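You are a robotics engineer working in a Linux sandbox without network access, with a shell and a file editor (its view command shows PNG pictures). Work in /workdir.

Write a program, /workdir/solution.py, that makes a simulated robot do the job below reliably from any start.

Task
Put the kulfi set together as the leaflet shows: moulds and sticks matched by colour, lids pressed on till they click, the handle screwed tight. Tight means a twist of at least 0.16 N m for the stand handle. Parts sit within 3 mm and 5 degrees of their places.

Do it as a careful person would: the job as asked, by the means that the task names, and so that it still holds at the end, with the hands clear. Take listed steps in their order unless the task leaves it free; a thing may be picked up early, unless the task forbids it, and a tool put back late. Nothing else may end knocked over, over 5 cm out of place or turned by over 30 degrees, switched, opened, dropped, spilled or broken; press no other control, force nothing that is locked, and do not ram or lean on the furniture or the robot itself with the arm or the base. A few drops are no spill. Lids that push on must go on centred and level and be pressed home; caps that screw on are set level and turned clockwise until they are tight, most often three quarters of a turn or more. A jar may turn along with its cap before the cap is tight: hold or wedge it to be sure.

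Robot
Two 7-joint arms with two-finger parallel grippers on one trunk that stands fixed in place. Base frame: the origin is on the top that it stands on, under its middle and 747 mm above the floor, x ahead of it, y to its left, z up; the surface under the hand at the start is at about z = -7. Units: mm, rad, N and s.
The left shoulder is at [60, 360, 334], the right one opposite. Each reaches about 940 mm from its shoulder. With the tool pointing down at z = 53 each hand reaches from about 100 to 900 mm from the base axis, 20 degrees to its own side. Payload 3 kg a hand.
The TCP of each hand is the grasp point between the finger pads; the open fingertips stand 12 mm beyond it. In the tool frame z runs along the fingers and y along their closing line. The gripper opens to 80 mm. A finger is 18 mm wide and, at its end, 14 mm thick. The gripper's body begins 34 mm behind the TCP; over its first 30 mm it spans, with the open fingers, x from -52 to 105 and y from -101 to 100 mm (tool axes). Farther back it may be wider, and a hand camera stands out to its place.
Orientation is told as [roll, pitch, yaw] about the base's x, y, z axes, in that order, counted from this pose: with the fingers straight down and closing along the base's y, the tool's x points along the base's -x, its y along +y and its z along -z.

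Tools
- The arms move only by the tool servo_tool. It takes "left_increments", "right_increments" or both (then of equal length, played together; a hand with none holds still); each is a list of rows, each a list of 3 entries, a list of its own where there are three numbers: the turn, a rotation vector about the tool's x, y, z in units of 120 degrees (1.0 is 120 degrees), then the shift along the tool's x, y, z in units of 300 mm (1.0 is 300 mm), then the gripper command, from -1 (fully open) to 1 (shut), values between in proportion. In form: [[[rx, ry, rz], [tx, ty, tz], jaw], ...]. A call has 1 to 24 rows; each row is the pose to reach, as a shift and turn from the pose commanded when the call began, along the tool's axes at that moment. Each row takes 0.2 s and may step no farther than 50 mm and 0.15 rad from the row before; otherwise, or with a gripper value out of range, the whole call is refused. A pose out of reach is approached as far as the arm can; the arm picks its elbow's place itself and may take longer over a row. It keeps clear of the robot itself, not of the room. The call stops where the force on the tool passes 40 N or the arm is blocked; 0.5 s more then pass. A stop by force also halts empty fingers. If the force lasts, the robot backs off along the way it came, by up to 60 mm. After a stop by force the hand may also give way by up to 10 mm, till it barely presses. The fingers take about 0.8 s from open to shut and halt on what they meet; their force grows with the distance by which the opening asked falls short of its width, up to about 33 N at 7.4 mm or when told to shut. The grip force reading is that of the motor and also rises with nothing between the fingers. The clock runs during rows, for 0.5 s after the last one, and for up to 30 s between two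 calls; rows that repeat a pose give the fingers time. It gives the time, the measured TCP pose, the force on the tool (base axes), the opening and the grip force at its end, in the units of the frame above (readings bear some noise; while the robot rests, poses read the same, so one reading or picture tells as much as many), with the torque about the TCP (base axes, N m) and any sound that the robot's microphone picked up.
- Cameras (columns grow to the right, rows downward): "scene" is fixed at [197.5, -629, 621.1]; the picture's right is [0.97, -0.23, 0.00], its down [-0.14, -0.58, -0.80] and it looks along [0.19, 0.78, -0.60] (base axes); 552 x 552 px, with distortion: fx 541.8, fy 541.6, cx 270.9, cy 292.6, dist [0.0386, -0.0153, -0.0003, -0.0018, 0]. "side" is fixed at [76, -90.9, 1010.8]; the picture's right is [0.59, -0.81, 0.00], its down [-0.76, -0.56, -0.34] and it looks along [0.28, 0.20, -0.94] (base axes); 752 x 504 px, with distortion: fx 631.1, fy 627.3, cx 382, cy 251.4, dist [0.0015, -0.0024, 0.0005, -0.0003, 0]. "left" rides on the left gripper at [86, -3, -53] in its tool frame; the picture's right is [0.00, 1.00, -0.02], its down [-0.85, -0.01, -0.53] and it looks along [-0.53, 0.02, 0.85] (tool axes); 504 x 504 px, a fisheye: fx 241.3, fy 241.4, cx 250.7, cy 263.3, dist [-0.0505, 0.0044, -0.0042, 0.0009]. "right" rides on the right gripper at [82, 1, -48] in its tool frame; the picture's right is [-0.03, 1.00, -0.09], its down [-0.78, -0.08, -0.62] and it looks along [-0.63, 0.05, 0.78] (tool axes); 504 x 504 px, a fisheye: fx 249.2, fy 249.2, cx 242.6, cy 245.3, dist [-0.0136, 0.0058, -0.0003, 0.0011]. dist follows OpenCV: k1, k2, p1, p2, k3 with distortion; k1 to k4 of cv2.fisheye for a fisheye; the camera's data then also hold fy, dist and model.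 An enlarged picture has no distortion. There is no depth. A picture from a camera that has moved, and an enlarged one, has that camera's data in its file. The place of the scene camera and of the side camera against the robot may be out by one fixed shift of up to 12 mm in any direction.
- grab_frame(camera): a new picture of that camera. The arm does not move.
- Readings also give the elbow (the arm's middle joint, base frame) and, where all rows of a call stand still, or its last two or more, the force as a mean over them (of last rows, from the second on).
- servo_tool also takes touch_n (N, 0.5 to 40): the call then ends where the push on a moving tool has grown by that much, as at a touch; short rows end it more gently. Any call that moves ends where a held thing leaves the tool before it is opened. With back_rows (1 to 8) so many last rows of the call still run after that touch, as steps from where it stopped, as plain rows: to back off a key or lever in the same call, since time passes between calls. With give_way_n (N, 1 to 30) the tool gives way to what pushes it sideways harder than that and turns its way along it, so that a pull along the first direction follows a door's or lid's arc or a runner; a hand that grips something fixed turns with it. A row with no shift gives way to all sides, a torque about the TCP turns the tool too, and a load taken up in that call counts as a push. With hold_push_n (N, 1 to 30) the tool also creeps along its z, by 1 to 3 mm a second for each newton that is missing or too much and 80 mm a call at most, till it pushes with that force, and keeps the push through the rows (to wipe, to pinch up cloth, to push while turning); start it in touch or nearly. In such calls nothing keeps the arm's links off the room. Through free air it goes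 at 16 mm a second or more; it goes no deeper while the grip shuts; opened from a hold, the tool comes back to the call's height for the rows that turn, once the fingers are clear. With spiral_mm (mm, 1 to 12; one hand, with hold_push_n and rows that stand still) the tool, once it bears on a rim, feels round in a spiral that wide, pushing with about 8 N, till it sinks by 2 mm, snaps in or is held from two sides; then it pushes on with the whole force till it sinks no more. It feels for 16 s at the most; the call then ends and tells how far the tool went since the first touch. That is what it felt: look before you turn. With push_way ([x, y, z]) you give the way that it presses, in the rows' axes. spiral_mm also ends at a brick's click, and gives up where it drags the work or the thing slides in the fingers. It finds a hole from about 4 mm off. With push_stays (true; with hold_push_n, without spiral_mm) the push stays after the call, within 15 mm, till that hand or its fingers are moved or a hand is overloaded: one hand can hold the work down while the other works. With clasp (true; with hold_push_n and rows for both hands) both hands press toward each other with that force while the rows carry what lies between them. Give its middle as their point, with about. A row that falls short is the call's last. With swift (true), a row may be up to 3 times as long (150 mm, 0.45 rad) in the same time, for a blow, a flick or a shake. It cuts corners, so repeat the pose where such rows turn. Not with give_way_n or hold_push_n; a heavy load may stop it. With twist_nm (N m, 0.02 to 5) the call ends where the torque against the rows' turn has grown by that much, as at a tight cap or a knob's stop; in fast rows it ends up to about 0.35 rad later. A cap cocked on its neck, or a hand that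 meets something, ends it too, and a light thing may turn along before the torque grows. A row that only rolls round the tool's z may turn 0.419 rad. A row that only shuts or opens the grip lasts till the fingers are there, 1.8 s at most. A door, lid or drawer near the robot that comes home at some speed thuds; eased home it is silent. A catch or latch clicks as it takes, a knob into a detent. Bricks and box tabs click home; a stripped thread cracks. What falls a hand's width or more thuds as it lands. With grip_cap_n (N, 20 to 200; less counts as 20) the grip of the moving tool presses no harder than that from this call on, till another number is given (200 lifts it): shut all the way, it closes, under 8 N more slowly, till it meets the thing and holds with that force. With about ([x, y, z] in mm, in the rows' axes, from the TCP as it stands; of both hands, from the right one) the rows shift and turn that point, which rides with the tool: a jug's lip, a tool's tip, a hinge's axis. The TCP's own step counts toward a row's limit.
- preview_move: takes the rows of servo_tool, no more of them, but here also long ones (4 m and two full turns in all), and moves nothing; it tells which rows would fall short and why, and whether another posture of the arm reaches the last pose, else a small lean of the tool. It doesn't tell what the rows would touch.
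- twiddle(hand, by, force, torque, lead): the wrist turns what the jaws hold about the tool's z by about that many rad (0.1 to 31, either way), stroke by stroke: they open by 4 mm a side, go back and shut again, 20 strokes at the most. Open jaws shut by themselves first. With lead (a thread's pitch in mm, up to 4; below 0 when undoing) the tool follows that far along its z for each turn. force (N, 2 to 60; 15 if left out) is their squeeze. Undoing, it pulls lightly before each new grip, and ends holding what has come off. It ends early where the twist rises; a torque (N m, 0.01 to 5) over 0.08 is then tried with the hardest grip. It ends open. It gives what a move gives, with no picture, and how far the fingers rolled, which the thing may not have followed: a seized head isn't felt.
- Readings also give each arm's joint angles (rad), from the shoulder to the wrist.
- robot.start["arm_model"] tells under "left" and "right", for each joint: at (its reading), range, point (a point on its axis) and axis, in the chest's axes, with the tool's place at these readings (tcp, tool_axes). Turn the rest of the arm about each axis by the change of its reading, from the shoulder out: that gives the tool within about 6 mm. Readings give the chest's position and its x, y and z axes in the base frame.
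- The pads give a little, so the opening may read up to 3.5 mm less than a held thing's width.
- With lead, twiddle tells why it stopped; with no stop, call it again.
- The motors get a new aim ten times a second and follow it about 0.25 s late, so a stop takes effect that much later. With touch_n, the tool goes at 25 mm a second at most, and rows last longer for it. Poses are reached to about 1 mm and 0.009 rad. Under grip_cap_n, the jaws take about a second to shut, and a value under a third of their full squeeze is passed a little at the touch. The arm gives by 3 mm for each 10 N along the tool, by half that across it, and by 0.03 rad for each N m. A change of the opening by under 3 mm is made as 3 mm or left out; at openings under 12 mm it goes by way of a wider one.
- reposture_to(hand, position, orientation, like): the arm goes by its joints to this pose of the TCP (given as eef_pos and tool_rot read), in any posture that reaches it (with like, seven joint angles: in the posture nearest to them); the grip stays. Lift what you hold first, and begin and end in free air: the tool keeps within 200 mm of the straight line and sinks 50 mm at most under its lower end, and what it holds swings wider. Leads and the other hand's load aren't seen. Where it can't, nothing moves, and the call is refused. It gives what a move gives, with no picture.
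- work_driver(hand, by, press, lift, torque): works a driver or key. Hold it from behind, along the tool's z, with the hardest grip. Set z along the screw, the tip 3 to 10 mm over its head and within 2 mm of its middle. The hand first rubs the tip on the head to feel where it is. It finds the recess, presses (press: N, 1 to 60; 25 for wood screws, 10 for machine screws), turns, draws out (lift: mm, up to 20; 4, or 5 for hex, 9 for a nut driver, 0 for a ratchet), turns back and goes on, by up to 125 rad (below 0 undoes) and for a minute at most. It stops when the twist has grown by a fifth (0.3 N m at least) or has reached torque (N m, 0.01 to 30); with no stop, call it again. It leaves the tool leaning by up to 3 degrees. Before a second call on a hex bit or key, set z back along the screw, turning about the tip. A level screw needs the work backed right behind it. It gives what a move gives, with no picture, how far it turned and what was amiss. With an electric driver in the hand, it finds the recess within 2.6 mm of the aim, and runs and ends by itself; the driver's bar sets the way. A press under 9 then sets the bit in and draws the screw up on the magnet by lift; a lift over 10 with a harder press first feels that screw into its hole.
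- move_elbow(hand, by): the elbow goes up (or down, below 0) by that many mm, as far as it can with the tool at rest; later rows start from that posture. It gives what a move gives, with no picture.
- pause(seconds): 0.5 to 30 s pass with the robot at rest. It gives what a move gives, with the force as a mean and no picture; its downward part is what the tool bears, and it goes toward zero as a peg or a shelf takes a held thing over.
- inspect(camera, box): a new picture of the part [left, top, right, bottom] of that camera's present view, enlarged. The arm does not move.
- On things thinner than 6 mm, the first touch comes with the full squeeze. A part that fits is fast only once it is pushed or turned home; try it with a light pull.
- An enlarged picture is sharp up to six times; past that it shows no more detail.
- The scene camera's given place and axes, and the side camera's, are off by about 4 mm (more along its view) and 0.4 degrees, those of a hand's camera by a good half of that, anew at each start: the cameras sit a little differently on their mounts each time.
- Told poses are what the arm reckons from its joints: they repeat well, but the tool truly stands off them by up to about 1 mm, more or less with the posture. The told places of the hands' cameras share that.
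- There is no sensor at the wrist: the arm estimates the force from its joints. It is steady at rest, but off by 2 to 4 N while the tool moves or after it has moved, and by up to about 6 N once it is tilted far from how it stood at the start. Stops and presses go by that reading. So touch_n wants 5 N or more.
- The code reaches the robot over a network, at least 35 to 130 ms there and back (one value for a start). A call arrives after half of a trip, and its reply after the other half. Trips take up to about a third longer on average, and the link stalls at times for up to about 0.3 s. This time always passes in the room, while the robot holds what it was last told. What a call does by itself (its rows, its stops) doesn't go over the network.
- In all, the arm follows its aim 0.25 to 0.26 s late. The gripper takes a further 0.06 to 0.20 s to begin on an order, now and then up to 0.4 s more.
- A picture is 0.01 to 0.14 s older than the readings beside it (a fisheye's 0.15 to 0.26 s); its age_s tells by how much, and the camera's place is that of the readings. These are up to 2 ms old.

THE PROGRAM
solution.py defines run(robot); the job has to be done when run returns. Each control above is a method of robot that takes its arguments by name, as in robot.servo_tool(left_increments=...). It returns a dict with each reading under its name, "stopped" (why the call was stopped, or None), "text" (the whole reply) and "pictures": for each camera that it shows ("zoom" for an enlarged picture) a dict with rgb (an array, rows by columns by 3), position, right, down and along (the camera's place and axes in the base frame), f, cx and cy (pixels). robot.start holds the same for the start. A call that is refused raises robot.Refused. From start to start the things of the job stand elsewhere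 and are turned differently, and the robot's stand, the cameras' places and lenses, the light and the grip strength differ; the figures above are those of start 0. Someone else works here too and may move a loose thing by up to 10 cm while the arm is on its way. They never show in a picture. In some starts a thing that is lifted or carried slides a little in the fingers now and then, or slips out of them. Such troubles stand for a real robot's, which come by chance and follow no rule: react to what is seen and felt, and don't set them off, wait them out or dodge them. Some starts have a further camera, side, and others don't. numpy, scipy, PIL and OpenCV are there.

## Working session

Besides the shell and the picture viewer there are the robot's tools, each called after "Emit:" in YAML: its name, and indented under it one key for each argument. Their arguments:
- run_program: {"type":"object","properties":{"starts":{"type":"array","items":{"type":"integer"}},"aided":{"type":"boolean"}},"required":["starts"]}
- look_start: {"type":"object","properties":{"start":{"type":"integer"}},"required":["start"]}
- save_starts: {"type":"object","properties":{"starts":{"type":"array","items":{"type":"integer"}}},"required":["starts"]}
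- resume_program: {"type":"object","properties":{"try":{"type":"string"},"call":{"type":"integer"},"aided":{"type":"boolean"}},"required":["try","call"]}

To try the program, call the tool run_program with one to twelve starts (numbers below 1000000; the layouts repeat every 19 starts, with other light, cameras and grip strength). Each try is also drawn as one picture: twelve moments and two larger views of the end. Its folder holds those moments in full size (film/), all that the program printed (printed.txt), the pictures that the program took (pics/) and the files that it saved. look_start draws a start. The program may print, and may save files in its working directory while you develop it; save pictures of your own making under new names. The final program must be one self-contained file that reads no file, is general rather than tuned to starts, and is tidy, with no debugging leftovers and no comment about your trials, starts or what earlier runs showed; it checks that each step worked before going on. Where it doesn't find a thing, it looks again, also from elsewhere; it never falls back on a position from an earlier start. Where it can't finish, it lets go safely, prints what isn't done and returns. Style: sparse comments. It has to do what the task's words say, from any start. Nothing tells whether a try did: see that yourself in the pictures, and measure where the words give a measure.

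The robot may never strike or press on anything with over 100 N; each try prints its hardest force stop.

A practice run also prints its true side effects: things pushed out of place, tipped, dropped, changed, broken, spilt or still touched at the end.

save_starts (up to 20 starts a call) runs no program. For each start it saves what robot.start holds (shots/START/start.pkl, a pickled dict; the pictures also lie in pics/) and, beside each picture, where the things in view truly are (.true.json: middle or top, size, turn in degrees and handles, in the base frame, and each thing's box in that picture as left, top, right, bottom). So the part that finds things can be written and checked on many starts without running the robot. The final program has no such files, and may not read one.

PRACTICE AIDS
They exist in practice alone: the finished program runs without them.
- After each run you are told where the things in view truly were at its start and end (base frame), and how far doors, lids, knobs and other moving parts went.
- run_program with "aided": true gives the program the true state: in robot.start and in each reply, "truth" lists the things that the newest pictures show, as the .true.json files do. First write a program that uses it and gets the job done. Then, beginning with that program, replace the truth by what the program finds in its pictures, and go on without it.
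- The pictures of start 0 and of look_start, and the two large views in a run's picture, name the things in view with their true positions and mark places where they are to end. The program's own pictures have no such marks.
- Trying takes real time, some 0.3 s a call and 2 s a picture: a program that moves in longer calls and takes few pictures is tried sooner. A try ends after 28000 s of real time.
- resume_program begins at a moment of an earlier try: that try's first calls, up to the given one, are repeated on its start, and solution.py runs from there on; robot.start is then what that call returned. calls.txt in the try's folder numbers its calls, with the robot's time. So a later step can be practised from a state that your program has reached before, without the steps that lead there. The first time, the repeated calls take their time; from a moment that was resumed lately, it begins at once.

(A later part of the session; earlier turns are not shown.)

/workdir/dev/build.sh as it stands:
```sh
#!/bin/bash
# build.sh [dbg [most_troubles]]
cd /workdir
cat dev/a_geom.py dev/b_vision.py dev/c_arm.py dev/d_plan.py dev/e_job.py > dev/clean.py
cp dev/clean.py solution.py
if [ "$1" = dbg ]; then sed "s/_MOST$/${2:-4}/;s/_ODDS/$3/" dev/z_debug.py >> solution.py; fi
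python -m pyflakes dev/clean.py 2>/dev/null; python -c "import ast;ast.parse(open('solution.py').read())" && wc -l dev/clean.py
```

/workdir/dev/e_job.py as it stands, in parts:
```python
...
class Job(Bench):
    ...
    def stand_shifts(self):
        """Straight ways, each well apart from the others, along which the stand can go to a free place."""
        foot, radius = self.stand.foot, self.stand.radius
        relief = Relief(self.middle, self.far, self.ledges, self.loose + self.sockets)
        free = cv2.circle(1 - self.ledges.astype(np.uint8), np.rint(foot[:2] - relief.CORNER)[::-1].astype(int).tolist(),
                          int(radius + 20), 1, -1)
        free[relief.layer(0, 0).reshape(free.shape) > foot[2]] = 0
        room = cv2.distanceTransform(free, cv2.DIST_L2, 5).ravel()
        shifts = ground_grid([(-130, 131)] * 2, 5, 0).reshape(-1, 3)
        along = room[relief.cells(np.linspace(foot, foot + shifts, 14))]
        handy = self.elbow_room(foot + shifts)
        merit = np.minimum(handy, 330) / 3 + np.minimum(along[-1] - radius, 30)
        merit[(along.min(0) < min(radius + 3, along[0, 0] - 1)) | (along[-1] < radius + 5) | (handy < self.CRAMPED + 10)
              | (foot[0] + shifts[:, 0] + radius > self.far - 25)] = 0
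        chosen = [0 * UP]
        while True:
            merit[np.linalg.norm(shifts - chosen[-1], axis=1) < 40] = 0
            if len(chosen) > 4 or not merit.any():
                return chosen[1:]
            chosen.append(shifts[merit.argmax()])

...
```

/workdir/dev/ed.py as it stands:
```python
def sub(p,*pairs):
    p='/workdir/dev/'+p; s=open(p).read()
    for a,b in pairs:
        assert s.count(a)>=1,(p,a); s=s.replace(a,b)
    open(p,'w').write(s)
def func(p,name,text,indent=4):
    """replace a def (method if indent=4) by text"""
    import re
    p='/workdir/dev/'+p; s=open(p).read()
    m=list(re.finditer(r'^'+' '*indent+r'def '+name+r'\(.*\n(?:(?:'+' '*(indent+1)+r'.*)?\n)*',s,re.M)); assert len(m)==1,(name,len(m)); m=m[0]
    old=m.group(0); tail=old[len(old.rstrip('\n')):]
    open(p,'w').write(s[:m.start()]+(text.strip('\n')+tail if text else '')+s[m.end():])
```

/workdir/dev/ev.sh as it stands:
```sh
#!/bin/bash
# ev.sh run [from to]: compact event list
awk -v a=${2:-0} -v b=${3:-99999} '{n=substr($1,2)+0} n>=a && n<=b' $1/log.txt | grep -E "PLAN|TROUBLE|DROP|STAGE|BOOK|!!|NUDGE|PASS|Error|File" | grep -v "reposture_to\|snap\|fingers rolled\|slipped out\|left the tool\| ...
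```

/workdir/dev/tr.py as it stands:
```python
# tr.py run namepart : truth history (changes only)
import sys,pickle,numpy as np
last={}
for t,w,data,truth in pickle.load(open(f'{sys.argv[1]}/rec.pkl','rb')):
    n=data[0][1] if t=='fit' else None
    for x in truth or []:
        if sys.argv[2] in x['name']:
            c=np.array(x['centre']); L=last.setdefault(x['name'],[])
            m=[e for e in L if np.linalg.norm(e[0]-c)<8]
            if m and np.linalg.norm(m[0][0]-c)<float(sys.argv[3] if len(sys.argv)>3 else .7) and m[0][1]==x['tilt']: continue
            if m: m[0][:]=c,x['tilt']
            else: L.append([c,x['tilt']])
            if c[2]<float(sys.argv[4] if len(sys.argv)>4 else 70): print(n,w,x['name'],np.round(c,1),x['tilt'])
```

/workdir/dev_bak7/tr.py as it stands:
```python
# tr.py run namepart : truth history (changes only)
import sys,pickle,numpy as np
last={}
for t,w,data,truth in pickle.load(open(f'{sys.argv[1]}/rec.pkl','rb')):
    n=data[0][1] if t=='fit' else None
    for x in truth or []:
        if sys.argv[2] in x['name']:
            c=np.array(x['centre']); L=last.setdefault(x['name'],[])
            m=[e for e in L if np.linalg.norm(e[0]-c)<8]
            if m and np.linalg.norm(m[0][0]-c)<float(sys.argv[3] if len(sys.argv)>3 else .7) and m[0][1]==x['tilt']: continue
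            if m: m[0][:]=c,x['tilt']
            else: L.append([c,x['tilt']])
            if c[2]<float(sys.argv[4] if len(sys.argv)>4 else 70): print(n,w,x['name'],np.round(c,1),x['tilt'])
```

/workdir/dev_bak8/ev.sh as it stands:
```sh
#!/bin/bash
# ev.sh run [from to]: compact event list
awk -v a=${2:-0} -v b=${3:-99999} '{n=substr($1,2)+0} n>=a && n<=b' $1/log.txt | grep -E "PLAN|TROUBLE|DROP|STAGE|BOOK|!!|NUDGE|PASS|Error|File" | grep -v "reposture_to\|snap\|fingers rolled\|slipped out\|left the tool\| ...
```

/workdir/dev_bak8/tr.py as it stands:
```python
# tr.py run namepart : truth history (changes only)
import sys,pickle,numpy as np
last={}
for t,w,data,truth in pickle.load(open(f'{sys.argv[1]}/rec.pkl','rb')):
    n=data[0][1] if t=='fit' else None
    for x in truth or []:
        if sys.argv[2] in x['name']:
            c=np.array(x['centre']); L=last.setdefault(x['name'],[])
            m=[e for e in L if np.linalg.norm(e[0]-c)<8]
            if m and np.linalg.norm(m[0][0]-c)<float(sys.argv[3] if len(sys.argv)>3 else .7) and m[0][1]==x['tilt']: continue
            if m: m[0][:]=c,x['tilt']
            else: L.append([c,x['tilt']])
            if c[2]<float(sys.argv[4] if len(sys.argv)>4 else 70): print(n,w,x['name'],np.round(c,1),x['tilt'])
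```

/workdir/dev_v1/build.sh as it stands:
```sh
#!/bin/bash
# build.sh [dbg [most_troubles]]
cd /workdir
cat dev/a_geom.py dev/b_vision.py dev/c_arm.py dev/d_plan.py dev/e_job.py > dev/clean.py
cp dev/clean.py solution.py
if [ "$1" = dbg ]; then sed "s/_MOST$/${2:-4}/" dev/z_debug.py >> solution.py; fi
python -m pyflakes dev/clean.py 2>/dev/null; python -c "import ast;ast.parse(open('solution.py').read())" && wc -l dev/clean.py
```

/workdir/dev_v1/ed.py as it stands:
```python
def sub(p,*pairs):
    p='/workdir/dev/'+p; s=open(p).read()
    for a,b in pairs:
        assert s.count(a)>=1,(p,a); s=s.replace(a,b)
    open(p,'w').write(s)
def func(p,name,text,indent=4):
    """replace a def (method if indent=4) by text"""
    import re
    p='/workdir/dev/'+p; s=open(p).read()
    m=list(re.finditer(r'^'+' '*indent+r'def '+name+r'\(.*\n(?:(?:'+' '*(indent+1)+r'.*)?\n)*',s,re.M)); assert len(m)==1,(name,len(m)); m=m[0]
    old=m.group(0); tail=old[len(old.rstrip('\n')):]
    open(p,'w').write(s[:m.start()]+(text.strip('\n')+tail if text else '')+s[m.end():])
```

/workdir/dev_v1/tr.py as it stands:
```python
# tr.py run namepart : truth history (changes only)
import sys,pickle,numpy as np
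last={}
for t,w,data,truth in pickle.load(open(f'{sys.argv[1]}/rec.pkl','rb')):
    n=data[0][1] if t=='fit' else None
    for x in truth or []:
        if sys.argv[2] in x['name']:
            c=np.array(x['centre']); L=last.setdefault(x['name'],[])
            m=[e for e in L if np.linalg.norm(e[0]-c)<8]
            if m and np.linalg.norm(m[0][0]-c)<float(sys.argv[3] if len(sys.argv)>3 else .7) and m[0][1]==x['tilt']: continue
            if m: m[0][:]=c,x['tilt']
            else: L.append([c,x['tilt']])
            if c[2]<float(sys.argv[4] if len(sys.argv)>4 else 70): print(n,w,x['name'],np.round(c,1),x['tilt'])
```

Emit:
resume_program:
  try: "020_start124"
  call: 4
  aided: true

```text
start 124: the program ran to its end; ended at 1490 s after 918 calls; force stops 0; side effects: none; picture: runs/025_start124/film.png
truly, at the start (base frame, mm): kulfi stand middle [319.0, 206.0, 42.0], turned -100.0 degrees; yellow kulfi mould middle [218.0, 425.0, 45.0], turned -51.0 degrees; yellow kulfi stick middle [461.0, 3.0, 63.0], turned -88.0 degrees; green kulfi mould middle [241.0, 594.0, 45.0], turned 37.0 degrees; green kulfi stick middle [464.0, -92.0, 63.0], turned -88.0 degrees; pink kulfi mould middle [310.0, 519.0, 45.0], turned 117.0 degrees; pink kulfi stick middle [459.0, 50.0, 63.0], turned -88.0 degrees; yellow kulfi mould middle [298.0, 449.0, 45.0], turned -11.0 degrees; yellow kulfi stick middle [466.0, -139.0, 63.0], turned -88.0 degrees; green kulfi mould middle [220.0, 529.0, 45.0], turned 75.0 degrees; green kulfi stick middle [467.0, -187.0, 63.0], turned -88.0 degrees; pink kulfi mould middle [327.0, 592.0, 45.0], turned -72.0 degrees; pink kulfi stick middle [462.0, -45.0, 63.0], turned -88.0 degrees; stand handle middle [411.0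, 473.0, 50.0], turned -106.0 degrees; mould lid middle [329.0, -63.0, 9.0], turned 37.0 degrees; mould lid middle [239.0, 1.0, 9.0], turned 152.0 degrees
truly, at the end (base frame, mm): kulfi stand middle [354.0, 221.0, 42.0], turned -100.0 degrees; yellow kulfi mould middle [342.0, 153.0, 49.0], turned -117.0 degrees; yellow kulfi stick middle [367.0, 288.0, 84.0], turned -84.0 degrees; green kulfi mould middle [406.0, 177.0, 49.0], turned -96.0 degrees; green kulfi stick middle [406.0, 177.0, 84.0], turned -105.0 degrees; pink kulfi mould middle [289.0, 198.0, 49.0], turned -33.0 degrees; pink kulfi stick middle [288.0, 198.0, 84.0], turned -57.0 degrees; yellow kulfi mould middle [367.0, 288.0, 49.0], turned 48.0 degrees; yellow kulfi stick middle [342.0, 153.0, 84.0], turned -104.0 degrees; green kulfi mould middle [302.0, 265.0, 49.0], turned 90.0 degrees; green kulfi stick middle [302.0, 266.0, 84.0], turned -8.0 degrees; pink kulfi mould middle [418.0, 243.0, 49.0], turned -130.0 degrees; pink kulfi stick middle [418.0, 244.0, 84.0], turned -83.0 degrees; stand handle middle [354.0, 221.0, 127.0], turned -77.0 degrees; mould lid middle [406.0, 177.0, 95.0], turned 91.0 degrees; mould lid middle [302.0, 265.0, 95.0], turned -163.0 degrees
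The kulfi set is assembled.
calls 918 time 1490.5
```

```bash
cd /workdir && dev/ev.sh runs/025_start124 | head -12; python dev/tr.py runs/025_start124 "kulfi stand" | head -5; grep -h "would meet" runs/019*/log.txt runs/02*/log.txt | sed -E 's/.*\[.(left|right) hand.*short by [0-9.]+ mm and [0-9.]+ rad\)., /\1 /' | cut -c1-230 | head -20
```

```text
55 TROUBLE the stand's rings can't be made out
118  ['right (row 8: the arm would meet the other arm; short by 4 mm and 0.017 rad)', [-0.185, -0.435, -0.639,
119 TROUBLE the right arm did not get there (out of reach)
185 PLAN RELOCATE steel post [224 219 -4] right SHOVE[130 0 0] cost16.1/0.6
242 PLAN blue-handle [409 471 -0] left lean0 cost0.5/0.0
274 BOOK blue-handle home
274 PLAN pink-mould [326 593 -0] left lean12 cost0.4/0.2
307 BOOK pink-mould home
307 PLAN green-mould [240 594 -0] left lean12 cost0.6/0.3
340 BOOK green-mould home
340 PLAN pink-mould [310 518 -0] left lean36 cost1.3/0.6
375 BOOK pink-mould home
8 spot_stand kulfi stand [319. 206.  42.] 0
23 calibrate kulfi stand [224. 220.  42.] 0
214 spot_stand kulfi stand [354. 221.  42.] 0
right [-0.723, -0.344, -0.01, 2.527, 0.002, 0.96, -0.737], [0.855, 0.438, 0.475, 1.696, -0.276, 1.269, -0.25], [372.5, 641.4, 299.3], [259.9, 223.5, 251.5]]
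left [0.791, 0.316, 0.503, 1.976, -0.195, 0.897, -0.042], [-0.581, -0.368, 0.309, 2.531, 0.131, 0.965, -0.37], [242.5, -215.0, 228.0], [464.9, -469.4, 300.0]]
right [-0.208, -0.438, -0.668, 2.515, -0.319, 1.007, -0.644], [1.578, 0.068, -0.278, 2.323, 0.031, 0.312, -3.101], [319.7, 690.0, 299.5], [220.0, 212.0, 271.3]]
right [-0.546, -0.367, -0.346, 2.525, -0.145, 0.972, -0.784], [0.993, 0.047, 0.267, 2.327, -0.056, 0.346, -2.892], [319.9, 689.6, 299.2], [238.3, 200.7, 274.9]]
right [-0.922, -0.344, 0.017, 2.524, 0.002, 0.967, -0.908], [1.103, 0.061, 0.173, 2.32, -0.058, 0.33, -3.002], [319.9, 690.3, 299.7], [231.1, 207.7, 272.8]]
right [-0.211, -0.442, -0.667, 2.519, -0.323, 1.004, -0.649], [1.121, 0.065, 0.175, 2.32, -0.04, 0.318, -3.053], [318.6, 690.4, 299.7], [221.0, 212.2, 272.8]]
right [-0.536, -0.372, -0.354, 2.525, -0.154, 0.972, -0.782], [1.117, 0.058, 0.143, 2.321, -0.035, 0.33, -2.993], [320.2, 689.2, 300.6], [240.0, 203.9, 273.2]]
right [-0.627, -0.354, -0.194, 2.527, -0.084, 0.965, -0.763], [0.916, 0.258, 0.375, 2.056, -0.583, 0.833, -1.99], [344.5, 669.1, 300.2], [271.6, 200.9, 229.0]]
right [-0.281, -0.351, 0.068, 2.531, 0.03, 0.958, -0.236], [0.679, 0.393, 0.81, 2.157, -0.962, 1.95, -0.398], [470.8, 447.5, 299.9], [269.7, 0.7, 239.7]]
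right [-0.185, -0.435, -0.639, 2.519, -0.307, 0.998, -0.607], [0.853, 0.11, 0.445, 2.323, -0.166, 0.279, -2.974], [337.0, 675.7, 300.4], [213.9, 215.8, 256.3]]
```

```bash
cd /workdir && python - <<'E'
import sys; sys.path.insert(0,'/workdir/dev')
from ed import *
sub('e_job.py',("""        merit = np.minimum(handy, 330) / 3 + np.minimum(along[-1] - radius, 30)
""","""        astray = np.linalg.norm(foot + shifts - self.middle, axis=1)
        merit = np.minimum(handy, 330) / 3 + np.minimum(along[-1] - radius, 30) - np.clip(astray, 20, 60)
"""))
E
dev/build.sh dbg 16
```

```text
1989 dev/clean.py
```

Emit:
run_program:
  starts: [148,149,150,151,152,153,154,155,156,157,158,159]
  aided: true

```text
start 148: the program ran to its end; ended at 1848 s after 1110 calls; force stops 0; side effects: none; picture: runs/026_start148/film.png
truly, at the start (base frame, mm): kulfi stand middle [353.0, 187.0, 43.0], turned -178.0 degrees; yellow kulfi mould middle [317.0, 482.0, 46.0], turned -57.0 degrees; yellow kulfi stick middle [476.0, -3.0, 63.0], turned -81.0 degrees; green kulfi mould middle [365.0, 392.0, 46.0], turned -140.0 degrees; green kulfi stick middle [490.0, -92.0, 63.0], turned -81.0 degrees; pink kulfi mould middle [223.0, 566.0, 46.0], turned 0.0 degrees; pink kulfi stick middle [469.0, 41.0, 63.0], turned -81.0 degrees; yellow kulfi mould middle [257.0, 463.0, 46.0], turned -30.0 degrees; yellow kulfi stick middle [497.0, -136.0, 63.0], turned -81.0 degrees; green kulfi mould middle [311.0, 569.0, 46.0], turned 142.0 degrees; green kulfi stick middle [504.0, -181.0, 63.0], turned -81.0 degrees; pink kulfi mould middle [255.0, 394.0, 46.0], turned 57.0 degrees; pink kulfi stick middle [483.0, -48.0, 63.0], turned -81.0 degrees; stand handle middle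 [429.0, 478.0, 51.0], turned 147.0 degrees; mould lid middle [397.0, -100.0, 12.0], turned 45.0 degrees; mould lid middle [286.0, -28.0, 12.0], turned -99.0 degrees
truly, at the end (base frame, mm): kulfi stand middle [353.0, 187.0, 43.0], turned -179.0 degrees; yellow kulfi mould middle [288.0, 187.0, 50.0], turned 175.0 degrees; yellow kulfi stick middle [288.0, 188.0, 84.0], turned -63.0 degrees; green kulfi mould middle [322.0, 130.0, 50.0], turned 143.0 degrees; green kulfi stick middle [387.0, 245.0, 84.0], turned 47.0 degrees; pink kulfi mould middle [386.0, 131.0, 50.0], turned -69.0 degrees; pink kulfi stick middle [386.0, 131.0, 84.0], turned -75.0 degrees; yellow kulfi mould middle [418.0, 187.0, 50.0], turned -149.0 degrees; yellow kulfi stick middle [418.0, 188.0, 84.0], turned 43.0 degrees; green kulfi mould middle [386.0, 244.0, 50.0], turned 117.0 degrees; green kulfi stick middle [322.0, 131.0, 84.0], turned -30.0 degrees; pink kulfi mould middle [320.0, 244.0, 50.0], turned 94.0 degrees; pink kulfi stick middle [320.0, 244.0, 84.0], turned -38.0 degrees; stand handle middle [353.0, 187.0, 124.0], turned -81.0 degrees; mould lid middle [320.0, 244.0, 94.0], turned 92.0 degrees; mould lid middle [418.0, 187.0, 94.0], turned -68.0 degrees
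The kulfi set is assembled.
calls 1110 time 1847.5

start 149: the program ran to its end; ended at 2099 s after 1234 calls; force stops 0; side effects: none; picture: runs/026_start149/film.png
truly, at the start (base frame, mm): kulfi stand middle [349.0, 120.0, 39.0], turned -83.0 degrees; yellow kulfi mould middle [314.0, -173.0, 42.0], turned -150.0 degrees; yellow kulfi stick middle [507.0, 499.0, 59.0], turned -93.0 degrees; green kulfi mould middle [260.0, -151.0, 42.0], turned 21.0 degrees; green kulfi stick middle [503.0, 412.0, 59.0], turned -93.0 degrees; pink kulfi mould middle [267.0, -234.0, 42.0], turned -57.0 degrees; pink kulfi stick middle [510.0, 543.0, 59.0], turned -93.0 degrees; yellow kulfi mould middle [332.0, -72.0, 42.0], turned 90.0 degrees; yellow kulfi stick middle [502.0, 368.0, 59.0], turned -93.0 degrees; green kulfi mould middle [283.0, -35.0, 42.0], turned -104.0 degrees; green kulfi stick middle [499.0, 325.0, 59.0], turned -93.0 degrees; pink kulfi mould middle [332.0, -270.0, 42.0], turned 84.0 degrees; pink kulfi stick middle [505.0, 455.0, 59.0], turned -93.0 degrees; stand handle middle [408.0, -186.0, 47.0], turned 149.0 degrees; mould lid middle [397.0, 424.0, 9.0], turned 100.0 degrees; mould lid middle [336.0, 535.0, 9.0], turned -84.0 degrees
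truly, at the end (base frame, mm): kulfi stand middle [349.0, 120.0, 39.0], turned -83.0 degrees; yellow kulfi mould middle [342.0, 183.0, 46.0], turned -114.0 degrees; yellow kulfi stick middle [356.0, 57.0, 79.0], turned 166.0 degrees; green kulfi mould middle [290.0, 145.0, 46.0], turned 53.0 degrees; green kulfi stick middle [408.0, 96.0, 79.0], turned -95.0 degrees; pink kulfi mould middle [400.0, 158.0, 46.0], turned -121.0 degrees; pink kulfi stick middle [400.0, 158.0, 79.0], turned -103.0 degrees; yellow kulfi mould middle [356.0, 56.0, 46.0], turned 114.0 degrees; yellow kulfi stick middle [342.0, 183.0, 79.0], turned -170.0 degrees; green kulfi mould middle [408.0, 95.0, 46.0], turned -135.0 degrees; green kulfi stick middle [290.0, 146.0, 79.0], turned 52.0 degrees; pink kulfi mould middle [297.0, 82.0, 46.0], turned -119.0 degrees; pink kulfi stick middle [297.0, 81.0, 79.0], turned 143.0 degrees; stand handle middle [349.0, 120.0, 118.0], turned 114.0 degrees; mould lid middle [408.0, 95.0, 89.0], turned 39.0 degrees; mould lid middle [400.0, 158.0, 89.0], turned -106.0 degrees
The kulfi set is assembled.
calls 1234 time 2099.3

start 150: the program ran to its end; ended at 2999 s after 1617 calls; force stops 0; side effects: none; picture: runs/026_start150/film.png
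truly, at the start (base frame, mm): kulfi stand middle [304.0, -117.0, 34.0], turned 75.0 degrees; yellow kulfi mould middle [291.0, -273.0, 37.0], turned 159.0 degrees; yellow kulfi stick middle [462.0, 229.0, 53.0], turned -90.0 degrees; green kulfi mould middle [364.0, -300.0, 37.0], turned -153.0 degrees; green kulfi stick middle [463.0, 145.0, 53.0], turned -90.0 degrees; pink kulfi mould middle [257.0, -437.0, 37.0], turned 64.0 degrees; pink kulfi stick middle [461.0, 271.0, 53.0], turned -90.0 degrees; yellow kulfi mould middle [263.0, -349.0, 37.0], turned 47.0 degrees; yellow kulfi stick middle [462.0, 103.0, 53.0], turned -90.0 degrees; green kulfi mould middle [353.0, -448.0, 37.0], turned 122.0 degrees; green kulfi stick middle [462.0, 61.0, 53.0], turned -90.0 degrees; pink kulfi mould middle [349.0, -394.0, 37.0], turned 42.0 degrees; pink kulfi stick middle [462.0, 187.0, 53.0], turned -90.0 degrees; stand handle middle [425.0, -399.0, 42.0], turned 139.0 degrees; mould lid middle [409.0, 157.0, 5.0], turned -69.0 degrees; mould lid middle [280.0, 234.0, 5.0], turned 114.0 degrees
truly, at the end (base frame, mm): kulfi stand middle [304.0, -117.0, 34.0], turned 74.0 degrees; yellow kulfi mould middle [321.0, -59.0, 41.0], turned 164.0 degrees; yellow kulfi stick middle [461.0, 229.0, 53.0], turned -90.0 degrees; green kulfi mould middle [262.0, -74.0, 41.0], turned -72.0 degrees; green kulfi stick middle [463.0, 145.0, 53.0], turned -90.0 degrees; pink kulfi mould middle [246.0, -132.0, 41.0], turned -154.0 degrees; pink kulfi stick middle [461.0, 272.0, 53.0], turned -90.0 degrees; yellow kulfi mould middle [287.0, -175.0, 41.0], turned 13.0 degrees; yellow kulfi stick middle [462.0, 103.0, 53.0], turned -90.0 degrees; green kulfi mould middle [347.0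, -161.0, 41.0], turned 172.0 degrees; green kulfi stick middle [463.0, 60.0, 53.0], turned -90.0 degrees; pink kulfi mould middle [364.0, -103.0, 41.0], turned -3.0 degrees; pink kulfi stick middle [462.0, 186.0, 53.0], turned -90.0 degrees; stand handle middle [304.0, -117.0, 110.0], turned 62.0 degrees; mould lid middle [307.0, -97.0, 66.0], turned 5.0 degrees; mould lid middle [262.0, -74.0, 82.0], turned 112.0 degrees
Not done: white lid, pink stick, yellow stick, green stick, pink stick, yellow stick, green stick.
calls 1617 time 2999.1

start 151: the program ran to its end; ended at 1550 s after 870 calls; force stops 0; side effects: none; picture: runs/026_start151/film.png
truly, at the start (base frame, mm): kulfi stand middle [340.0, 130.0, 44.0], turned -99.0 degrees; yellow kulfi mould middle [269.0, 384.0, 47.0], turned -133.0 degrees; yellow kulfi stick middle [487.0, -82.0, 64.0], turned -89.0 degrees; green kulfi mould middle [302.0, 476.0, 47.0], turned -79.0 degrees; green kulfi stick middle [490.0, -173.0, 64.0], turned -89.0 degrees; pink kulfi mould middle [294.0, 319.0, 47.0], turned 90.0 degrees; pink kulfi stick middle [486.0, -34.0, 64.0], turned -89.0 degrees; yellow kulfi mould middle [370.0, 467.0, 47.0], turned -12.0 degrees; yellow kulfi stick middle [491.0, -220.0, 64.0], turned -89.0 degrees; green kulfi mould middle [360.0, 324.0, 47.0], turned 142.0 degrees; green kulfi stick middle [491.0, -268.0, 64.0], turned -89.0 degrees; pink kulfi mould middle [377.0, 382.0, 47.0], turned 105.0 degrees; pink kulfi stick middle [488.0, -128.0, 64.0], turned -89.0 degrees; stand handle middle [467.0, 346.0, 52.0], turned -154.0 degrees; mould lid middle [401.0, -164.0, 12.0], turned -129.0 degrees; mould lid middle [274.0, -73.0, 12.0], turned 164.0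 degrees
truly, at the end (base frame, mm): kulfi stand middle [339.0, 129.0, 44.0], turned -99.0 degrees; yellow kulfi mould middle [350.0, 195.0, 51.0], turned -89.0 degrees; yellow kulfi stick middle [328.0, 62.0, 86.0], turned -126.0 degrees; green kulfi mould middle [391.0, 85.0, 51.0], turned 145.0 degrees; green kulfi stick middle [392.0, 84.0, 86.0], turned -71.0 degrees; pink kulfi mould middle [276.0, 105.0, 51.0], turned 8.0 degrees; pink kulfi stick middle [277.0, 105.0, 86.0], turned 54.0 degrees; yellow kulfi mould middle [328.0, 63.0, 51.0], turned -87.0 degrees; yellow kulfi stick middle [350.0, 195.0, 86.0], turned -82.0 degrees; green kulfi mould middle [286.0, 172.0, 51.0], turned 8.0 degrees; green kulfi stick middle [286.0, 172.0, 86.0], turned 7.0 degrees; pink kulfi mould middle [403.0, 153.0, 51.0], turned 132.0 degrees; pink kulfi stick middle [403.0, 154.0, 86.0], turned -87.0 degrees; stand handle middle [339.0, 129.0, 127.0], turned -79.0 degrees; mould lid middle [403.0, 153.0, 96.0], turned -96.0 degrees; mould lid middle [350.0, 195.0, 96.0], turned 162.0 degrees
The kulfi set is assembled.
calls 870 time 1550.2

start 152: the program did not end by itself; ended at 1226 s after 653 calls; force stops 0; side effects: kulfi lid4 is still touched; picture: runs/026_start152/film.png
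truly, at the start (base frame, mm): kulfi stand middle [300.0, 173.0, 35.0], turned -106.0 degrees; yellow kulfi mould middle [272.0, 309.0, 38.0], turned -29.0 degrees; yellow kulfi stick middle [455.0, -49.0, 53.0], turned -94.0 degrees; green kulfi mould middle [385.0, 516.0, 38.0], turned 75.0 degrees; green kulfi stick middle [451.0, -135.0, 53.0], turned -94.0 degrees; pink kulfi mould middle [252.0, 530.0, 38.0], turned -145.0 degrees; pink kulfi stick middle [459.0, -8.0, 53.0], turned -94.0 degrees; yellow kulfi mould middle [263.0, 432.0, 38.0], turned -12.0 degrees; yellow kulfi stick middle [448.0, -175.0, 53.0], turned -94.0 degrees; green kulfi mould middle [361.0, 348.0, 38.0], turned -81.0 degrees; green kulfi stick middle [445.0, -219.0, 53.0], turned -94.0 degrees; pink kulfi mould middle [412.0, 418.0, 38.0], turned 82.0 degrees; pink kulfi stick middle [454.0, -91.0, 53.0], turned -94.0 degrees; stand handle middle [465.0, 389.0, 43.0], turned 29.0 degrees; mould lid middle [347.0, -88.0, 5.0], turned -54.0 degrees; mould lid middle [260.0, -33.0, 5.0], turned -8.0 degrees
truly, at the end (base frame, mm): kulfi stand middle [300.0, 172.0, 35.0], turned -106.0 degrees; yellow kulfi mould middle [282.0, 113.0, 41.0], turned -127.0 degrees; yellow kulfi stick middle [455.0, -49.0, 53.0], turned -94.0 degrees; green kulfi mould middle [342.0, 128.0, 41.0], turned -29.0 degrees; green kulfi stick middle [452.0, -135.0, 53.0], turned -94.0 degrees; pink kulfi mould middle [240.0, 157.0, 41.0], turned 69.0 degrees; pink kulfi stick middle [459.0, -8.0, 53.0], turned -94.0 degrees; yellow kulfi mould middle [317.0, 232.0, 41.0], turned -35.0 degrees; yellow kulfi stick middle [448.0, -175.0, 53.0], turned -94.0 degrees; green kulfi mould middle [256.0, 217.0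, 41.0], turned -148.0 degrees; green kulfi stick middle [444.0, -219.0, 53.0], turned -94.0 degrees; pink kulfi mould middle [359.0, 187.0, 41.0], turned 45.0 degrees; pink kulfi stick middle [454.0, -91.0, 53.0], turned -94.0 degrees; stand handle middle [300.0, 172.0, 111.0], turned -151.0 degrees; mould lid middle [347.0, -88.0, 5.0], turned -54.0 degrees; mould lid middle [359.0, 187.0, 84.0], turned -29.0 degrees

start 153: the program ran to its end; ended at 1500 s after 871 calls; force stops 0; side effects: none; picture: runs/026_start153/film.png
truly, at the start (base frame, mm): kulfi stand middle [282.0, 199.0, 41.0], turned 96.0 degrees; yellow kulfi mould middle [253.0, 457.0, 45.0], turned -45.0 degrees; yellow kulfi stick middle [462.0, -21.0, 62.0], turned -89.0 degrees; green kulfi mould middle [342.0, 555.0, 45.0], turned 39.0 degrees; green kulfi stick middle [461.0, -114.0, 62.0], turned -89.0 degrees; pink kulfi mould middle [375.0, 441.0, 45.0], turned 137.0 degrees; pink kulfi stick middle [459.0, 24.0, 62.0], turned -89.0 degrees; yellow kulfi mould middle [341.0, 364.0, 45.0], turned -132.0 degrees; yellow kulfi stick middle [464.0, -159.0, 62.0], turned -89.0 degrees; green kulfi mould middle [283.0, 379.0, 45.0], turned 62.0 degrees; green kulfi stick middle [466.0, -208.0, 62.0], turned -89.0 degrees; pink kulfi mould middle [284.0, 546.0, 45.0], turned 127.0 degrees; pink kulfi stick middle [462.0, -69.0, 62.0], turned -89.0 degrees; stand handle middle [465.0, 431.0, 50.0], turned -21.0 degrees; mould lid middle [383.0, -102.0, 9.0], turned -92.0 degrees; mould lid middle [268.0, -6.0, 9.0], turned 84.0 degrees
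truly, at the end (base frame, mm): kulfi stand middle [282.0, 198.0, 41.0], turned 96.0 degrees; yellow kulfi mould middle [276.0, 266.0, 49.0], turned -52.0 degrees; yellow kulfi stick middle [275.0, 266.0, 83.0], turned -1.0 degrees; green kulfi mould middle [344.0, 171.0, 49.0], turned -66.0 degrees; green kulfi stick middle [343.0, 172.0, 83.0], turned -131.0 degrees; pink kulfi mould middle [336.0, 238.0, 49.0], turned 116.0 degrees; pink kulfi stick middle [228.0, 160.0, 83.0], turned 50.0 degrees; yellow kulfi mould middle [289.0, 132.0, 49.0], turned 99.0 degrees; yellow kulfi stick middle [288.0, 132.0, 83.0], turned -66.0 degrees; green kulfi mould middle [220.0, 226.0, 49.0], turned 45.0 degrees; green kulfi stick middle [220.0, 225.0, 83.0], turned -7.0 degrees; pink kulfi mould middle [227.0, 159.0, 49.0], turned 7.0 degrees; pink kulfi stick middle [336.0, 238.0, 83.0], turned -67.0 degrees; stand handle middle [282.0, 198.0, 125.0], turned 120.0 degrees; mould lid middle [336.0, 238.0, 94.0], turned -44.0 degrees; mould lid middle [276.0, 266.0, 94.0], turned 152.0 degrees
The kulfi set is assembled.
calls 871 time 1499.6

start 154: the program ran to its end; ended at 1536 s after 903 calls; force stops 0; side effects: none; picture: runs/026_start154/film.png
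truly, at the start (base frame, mm): kulfi stand middle [389.0, 212.0, 46.0], turned -69.0 degrees; yellow kulfi mould middle [406.0, 463.0, 48.0], turned -60.0 degrees; yellow kulfi stick middle [446.0, -23.0, 66.0], turned -89.0 degrees; green kulfi mould middle [310.0, 484.0, 48.0], turned -74.0 degrees; green kulfi stick middle [448.0, -117.0, 66.0], turned -89.0 degrees; pink kulfi mould middle [277.0, 568.0, 48.0], turned -70.0 degrees; pink kulfi stick middle [445.0, 24.0, 66.0], turned -89.0 degrees; yellow kulfi mould middle [315.0, 391.0, 48.0], turned -79.0 degrees; yellow kulfi stick middle [449.0, -165.0, 66.0], turned -89.0 degrees; green kulfi mould middle [378.0, 579.0, 48.0], turned -92.0 degrees; green kulfi stick middle [450.0, -212.0, 66.0], turned -89.0 degrees; pink kulfi mould middle [380.0, 376.0, 48.0], turned -131.0 degrees; pink kulfi stick middle [447.0, -70.0, 66.0], turned -89.0 degrees; stand handle middle [485.0, 441.0, 54.0], turned -81.0 degrees; mould lid middle [326.0, -91.0, 13.0], turned -115.0 degrees; mould lid middle [235.0, -7.0, 13.0], turned 151.0 degrees
truly, at the end (base frame, mm): kulfi stand middle [389.0, 212.0, 46.0], turned -69.0 degrees; yellow kulfi mould middle [413.0, 148.0, 53.0], turned -113.0 degrees; yellow kulfi stick middle [413.0, 148.0, 88.0], turned -83.0 degrees; green kulfi mould middle [321.0, 223.0, 53.0], turned 142.0 degrees; green kulfi stick middle [457.0, 202.0, 88.0], turned -16.0 degrees; pink kulfi mould middle [432.0, 266.0, 53.0], turned -79.0 degrees; pink kulfi stick middle [432.0, 266.0, 88.0], turned -42.0 degrees; yellow kulfi mould middle [365.0, 276.0, 53.0], turned -28.0 degrees; yellow kulfi stick middle [365.0, 277.0, 88.0], turned -68.0 degrees; green kulfi mould middle [457.0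, 202.0, 53.0], turned -100.0 degrees; green kulfi stick middle [322.0, 223.0, 88.0], turned -79.0 degrees; pink kulfi mould middle [345.0, 159.0, 53.0], turned -139.0 degrees; pink kulfi stick middle [345.0, 160.0, 88.0], turned -142.0 degrees; stand handle middle [389.0, 212.0, 130.0], turned 57.0 degrees; mould lid middle [432.0, 266.0, 99.0], turned -49.0 degrees; mould lid middle [457.0, 202.0, 99.0], turned 173.0 degrees
The kulfi set is assembled.
calls 903 time 1535.8

start 155: the program ran to its end; ended at 1362 s after 817 calls; force stops 0; side effects: none; picture: runs/026_start155/film.png
truly, at the start (base frame, mm): kulfi stand middle [322.0, 139.0, 33.0], turned -73.0 degrees; yellow kulfi mould middle [290.0, 348.0, 36.0], turned -11.0 degrees; yellow kulfi stick middle [444.0, -69.0, 51.0], turned -90.0 degrees; green kulfi mould middle [367.0, 334.0, 36.0], turned 129.0 degrees; green kulfi stick middle [442.0, -151.0, 51.0], turned -90.0 degrees; pink kulfi mould middle [401.0, 451.0, 36.0], turned -125.0 degrees; pink kulfi stick middle [443.0, -28.0, 51.0], turned -90.0 degrees; yellow kulfi mould middle [345.0, 528.0, 36.0], turned -57.0 degrees; yellow kulfi stick middle [443.0, -192.0, 51.0], turned -90.0 degrees; green kulfi mould middle [331.0, 396.0, 36.0], turned 33.0 degrees; green kulfi stick middle [444.0, -235.0, 51.0], turned -90.0 degrees; pink kulfi mould middle [408.0, 523.0, 36.0], turned 121.0 degrees; pink kulfi stick middle [443.0, -108.0, 51.0], turned -90.0 degrees; stand handle middle [478.0, 382.0, 41.0], turned 0.0 degrees; mould lid middle [346.0, -111.0, 4.0], turned -14.0 degrees; mould lid middle [274.0, -25.0, 4.0], turned -118.0 degrees
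truly, at the end (base frame, mm): kulfi stand middle [323.0, 140.0, 33.0], turned -73.0 degrees; yellow kulfi mould middle [306.0, 198.0, 40.0], turned 19.0 degrees; yellow kulfi stick middle [340.0, 84.0, 70.0], turned -76.0 degrees; green kulfi mould middle [382.0, 126.0, 40.0], turned 167.0 degrees; green kulfi stick middle [382.0, 126.0, 70.0], turned -81.0 degrees; pink kulfi mould middle [364.0, 185.0, 40.0], turned -155.0 degrees; pink kulfi stick middle [364.0, 185.0, 70.0], turned -55.0 degrees; yellow kulfi mould middle [341.0, 83.0, 40.0], turned -95.0 degrees; yellow kulfi stick middle [307.0, 198.0, 70.0], turned -60.0 degrees; green kulfi mould middle [264.0, 154.0, 40.0], turned -102.0 degrees; green kulfi stick middle [265.0, 155.0, 70.0], turned 31.0 degrees; pink kulfi mould middle [282.0, 97.0, 40.0], turned 1.0 degrees; pink kulfi stick middle [282.0, 96.0, 70.0], turned -147.0 degrees; stand handle middle [323.0, 140.0, 108.0], turned -108.0 degrees; mould lid middle [306.0, 198.0, 80.0], turned 38.0 degrees; mould lid middle [364.0, 185.0, 80.0], turned -103.0 degrees
The kulfi set is assembled.
calls 817 time 1361.7

start 156: the program ran to its end; ended at 1381 s after 814 calls; force stops 0; side effects: none; picture: runs/026_start156/film.png
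truly, at the start (base frame, mm): kulfi stand middle [344.0, 177.0, 33.0], turned -79.0 degrees; yellow kulfi mould middle [350.0, 485.0, 36.0], turned -142.0 degrees; yellow kulfi stick middle [427.0, -8.0, 53.0], turned -85.0 degrees; green kulfi mould middle [299.0, 455.0, 36.0], turned 88.0 degrees; green kulfi stick middle [435.0, -94.0, 53.0], turned -85.0 degrees; pink kulfi mould middle [403.0, 546.0, 36.0], turned -86.0 degrees; pink kulfi stick middle [423.0, 34.0, 53.0], turned -85.0 degrees; yellow kulfi mould middle [352.0, 385.0, 36.0], turned -94.0 degrees; yellow kulfi stick middle [440.0, -137.0, 53.0], turned -85.0 degrees; green kulfi mould middle [296.0, 380.0, 36.0], turned 94.0 degrees; green kulfi stick middle [444.0, -180.0, 53.0], turned -85.0 degrees; pink kulfi mould middle [303.0, 543.0, 36.0], turned 140.0 degrees; pink kulfi stick middle [431.0, -52.0, 53.0], turned -85.0 degrees; stand handle middle [461.0, 432.0, 41.0], turned 49.0 degrees; mould lid middle [334.0, -58.0, 4.0], turned -169.0 degrees; mould lid middle [246.0, -3.0, 4.0], turned 179.0 degrees
truly, at the end (base frame, mm): kulfi stand middle [344.0, 177.0, 33.0], turned -83.0 degrees; yellow kulfi mould middle [350.0, 114.0, 40.0], turned 174.0 degrees; yellow kulfi stick middle [337.0, 240.0, 72.0], turned -67.0 degrees; green kulfi mould middle [286.0, 201.0, 40.0], turned -69.0 degrees; green kulfi stick middle [402.0, 151.0, 72.0], turned -78.0 degrees; pink kulfi mould middle [393.0, 214.0, 40.0], turned -125.0 degrees; pink kulfi stick middle [394.0, 215.0, 72.0], turned -73.0 degrees; yellow kulfi mould middle [337.0, 239.0, 40.0], turned -79.0 degrees; yellow kulfi stick middle [350.0, 113.0, 72.0], turned -85.0 degrees; green kulfi mould middle [402.0, 152.0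, 40.0], turned 136.0 degrees; green kulfi stick middle [286.0, 202.0, 72.0], turned 23.0 degrees; pink kulfi mould middle [293.0, 140.0, 40.0], turned -46.0 degrees; pink kulfi stick middle [293.0, 140.0, 72.0], turned 65.0 degrees; stand handle middle [344.0, 177.0, 111.0], turned 94.0 degrees; mould lid middle [337.0, 239.0, 82.0], turned -79.0 degrees; mould lid middle [393.0, 214.0, 82.0], turned -175.0 degrees
The kulfi set is assembled.
calls 814 time 1380.6

start 157: the program ran to its end; ended at 1481 s after 863 calls; force stops 0; side effects: none; picture: runs/026_start157/film.png
truly, at the start (base frame, mm): kulfi stand middle [344.0, 122.0, 41.0], turned -79.0 degrees; yellow kulfi mould middle [200.0, 494.0, 44.0], turned -131.0 degrees; yellow kulfi stick middle [437.0, -87.0, 59.0], turned -91.0 degrees; green kulfi mould middle [333.0, 401.0, 44.0], turned 39.0 degrees; green kulfi stick middle [439.0, -171.0, 59.0], turned -91.0 degrees; pink kulfi mould middle [236.0, 395.0, 44.0], turned -34.0 degrees; pink kulfi stick middle [438.0, -46.0, 59.0], turned -91.0 degrees; yellow kulfi mould middle [317.0, 308.0, 44.0], turned 80.0 degrees; yellow kulfi stick middle [436.0, -212.0, 59.0], turned -91.0 degrees; green kulfi mould middle [289.0, 470.0, 44.0], turned -45.0 degrees; green kulfi stick middle [436.0, -255.0, 59.0], turned -91.0 degrees; pink kulfi mould middle [226.0, 287.0, 44.0], turned 78.0 degrees; pink kulfi stick middle [438.0, -128.0, 59.0], turned -91.0 degrees; stand handle middle [394.0, 371.0, 49.0], turned -118.0 degrees; mould lid middle [361.0, -163.0, 12.0], turned 86.0 degrees; mould lid middle [263.0, -40.0, 12.0], turned -12.0 degrees
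truly, at the end (base frame, mm): kulfi stand middle [345.0, 125.0, 41.0], turned -83.0 degrees; yellow kulfi mould middle [337.0, 185.0, 48.0], turned -122.0 degrees; yellow kulfi stick middle [352.0, 64.0, 79.0], turned -83.0 degrees; green kulfi mould middle [401.0, 101.0, 48.0], turned 53.0 degrees; green kulfi stick middle [401.0, 101.0, 79.0], turned -134.0 degrees; pink kulfi mould middle [395.0, 162.0, 48.0], turned -87.0 degrees; pink kulfi stick middle [297.0, 89.0, 79.0], turned -157.0 degrees; yellow kulfi mould middle [352.0, 64.0, 48.0], turned 42.0 degrees; yellow kulfi stick middle [337.0, 186.0, 79.0], turned -13.0 degrees; green kulfi mould middle [289.0, 148.0, 48.0], turned 165.0 degrees; green kulfi stick middle [289.0, 149.0, 79.0], turned 83.0 degrees; pink kulfi mould middle [296.0, 89.0, 48.0], turned -57.0 degrees; pink kulfi stick middle [395.0, 162.0, 79.0], turned -83.0 degrees; stand handle middle [345.0, 125.0, 116.0], turned 103.0 degrees; mould lid middle [337.0, 185.0, 88.0], turned -157.0 degrees; mould lid middle [395.0, 162.0, 88.0], turned -4.0 degrees
The kulfi set is assembled.
calls 863 time 1481.4

start 158: the program ran to its end; ended at 2085 s after 1111 calls; force stops 0; side effects: none; picture: runs/026_start158/film.png
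truly, at the start (base frame, mm): kulfi stand middle [358.0, -22.0, 37.0], turned -97.0 degrees; yellow kulfi mould middle [274.0, -391.0, 40.0], turned 89.0 degrees; yellow kulfi stick middle [464.0, 355.0, 58.0], turned -86.0 degrees; green kulfi mould middle [342.0, -410.0, 40.0], turned 87.0 degrees; green kulfi stick middle [470.0, 262.0, 58.0], turned -86.0 degrees; pink kulfi mould middle [297.0, -217.0, 40.0], turned 127.0 degrees; pink kulfi stick middle [460.0, 402.0, 58.0], turned -86.0 degrees; yellow kulfi mould middle [362.0, -193.0, 40.0], turned -107.0 degrees; yellow kulfi stick middle [473.0, 215.0, 58.0], turned -86.0 degrees; green kulfi mould middle [258.0, -327.0, 40.0], turned -10.0 degrees; green kulfi stick middle [477.0, 168.0, 58.0], turned -86.0 degrees; pink kulfi mould middle [330.0, -278.0, 40.0], turned -117.0 degrees; pink kulfi stick middle [467.0, 308.0, 58.0], turned -86.0 degrees; stand handle middle [455.0, -342.0, 45.0], turned -118.0 degrees; mould lid middle [377.0, 276.0, 4.0], turned -3.0 degrees; mould lid middle [249.0, 353.0, 4.0], turned -169.0 degrees
truly, at the end (base frame, mm): kulfi stand middle [358.0, -23.0, 37.0], turned -97.0 degrees; yellow kulfi mould middle [349.0, -90.0, 44.0], turned 105.0 degrees; yellow kulfi stick middle [367.0, 45.0, 79.0], turned -97.0 degrees; green kulfi mould middle [413.0, -64.0, 44.0], turned -121.0 degrees; green kulfi stick middle [304.0, 18.0, 79.0], turned -157.0 degrees; pink kulfi mould middle [294.0, -49.0, 44.0], turned 172.0 degrees; pink kulfi stick middle [295.0, -50.0, 79.0], turned -117.0 degrees; yellow kulfi mould middle [367.0, 45.0, 44.0], turned -101.0 degrees; yellow kulfi stick middle [349.0, -90.0, 79.0], turned -172.0 degrees; green kulfi mould middle [303.0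, 19.0, 44.0], turned 51.0 degrees; green kulfi stick middle [413.0, -64.0, 79.0], turned -112.0 degrees; pink kulfi mould middle [420.0, 4.0, 44.0], turned 178.0 degrees; pink kulfi stick middle [420.0, 4.0, 79.0], turned -52.0 degrees; stand handle middle [358.0, -23.0, 121.0], turned 127.0 degrees; mould lid middle [413.0, -64.0, 90.0], turned -56.0 degrees; mould lid middle [294.0, -49.0, 90.0], turned 90.0 degrees
The kulfi set is assembled.
calls 1111 time 2084.8

start 159: the program ran to its end; ended at 1587 s after 905 calls; force stops 0; side effects: none; picture: runs/026_start159/film.png
truly, at the start (base frame, mm): kulfi stand middle [386.0, 187.0, 43.0], turned -101.0 degrees; yellow kulfi mould middle [391.0, 540.0, 46.0], turned 178.0 degrees; yellow kulfi stick middle [455.0, -30.0, 63.0], turned -92.0 degrees; green kulfi mould middle [373.0, 349.0, 46.0], turned 119.0 degrees; green kulfi stick middle [449.0, -121.0, 63.0], turned -92.0 degrees; pink kulfi mould middle [418.0, 451.0, 46.0], turned -107.0 degrees; pink kulfi stick middle [456.0, 15.0, 63.0], turned -92.0 degrees; yellow kulfi mould middle [293.0, 344.0, 46.0], turned -110.0 degrees; yellow kulfi stick middle [449.0, -166.0, 63.0], turned -92.0 degrees; green kulfi mould middle [309.0, 412.0, 46.0], turned -69.0 degrees; green kulfi stick middle [447.0, -213.0, 63.0], turned -92.0 degrees; pink kulfi mould middle [318.0, 551.0, 46.0], turned -90.0 degrees; pink kulfi stick middle [453.0, -74.0, 63.0], turned -92.0 degrees; stand handle middle [460.0, 393.0, 51.0], turned -85.0 degrees; mould lid middle [390.0, -86.0, 11.0], turned -65.0 degrees; mould lid middle [252.0, 4.0, 11.0], turned -39.0 degrees
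truly, at the end (base frame, mm): kulfi stand middle [386.0, 188.0, 43.0], turned -103.0 degrees; yellow kulfi mould middle [370.0, 123.0, 50.0], turned 88.0 degrees; yellow kulfi stick middle [370.0, 123.0, 84.0], turned -105.0 degrees; green kulfi mould middle [338.0, 234.0, 50.0], turned -23.0 degrees; green kulfi stick middle [434.0, 142.0, 84.0], turned -58.0 degrees; pink kulfi mould middle [451.0, 207.0, 50.0], turned -156.0 degrees; pink kulfi stick middle [451.0, 207.0, 84.0], turned -82.0 degrees; yellow kulfi mould middle [401.0, 253.0, 50.0], turned -50.0 degrees; yellow kulfi stick middle [401.0, 253.0, 84.0], turned -82.0 degrees; green kulfi mould middle [435.0, 143.0, 50.0], turned -44.0 degrees; green kulfi stick middle [339.0, 234.0, 84.0], turned -16.0 degrees; pink kulfi mould middle [322.0, 170.0, 50.0], turned 98.0 degrees; pink kulfi stick middle [323.0, 170.0, 84.0], turned -75.0 degrees; stand handle middle [386.0, 188.0, 125.0], turned 92.0 degrees; mould lid middle [338.0, 234.0, 94.0], turned 60.0 degrees; mould lid middle [451.0, 207.0, 94.0], turned -49.0 degrees
The kulfi set is assembled.
calls 905 time 1587.0
```

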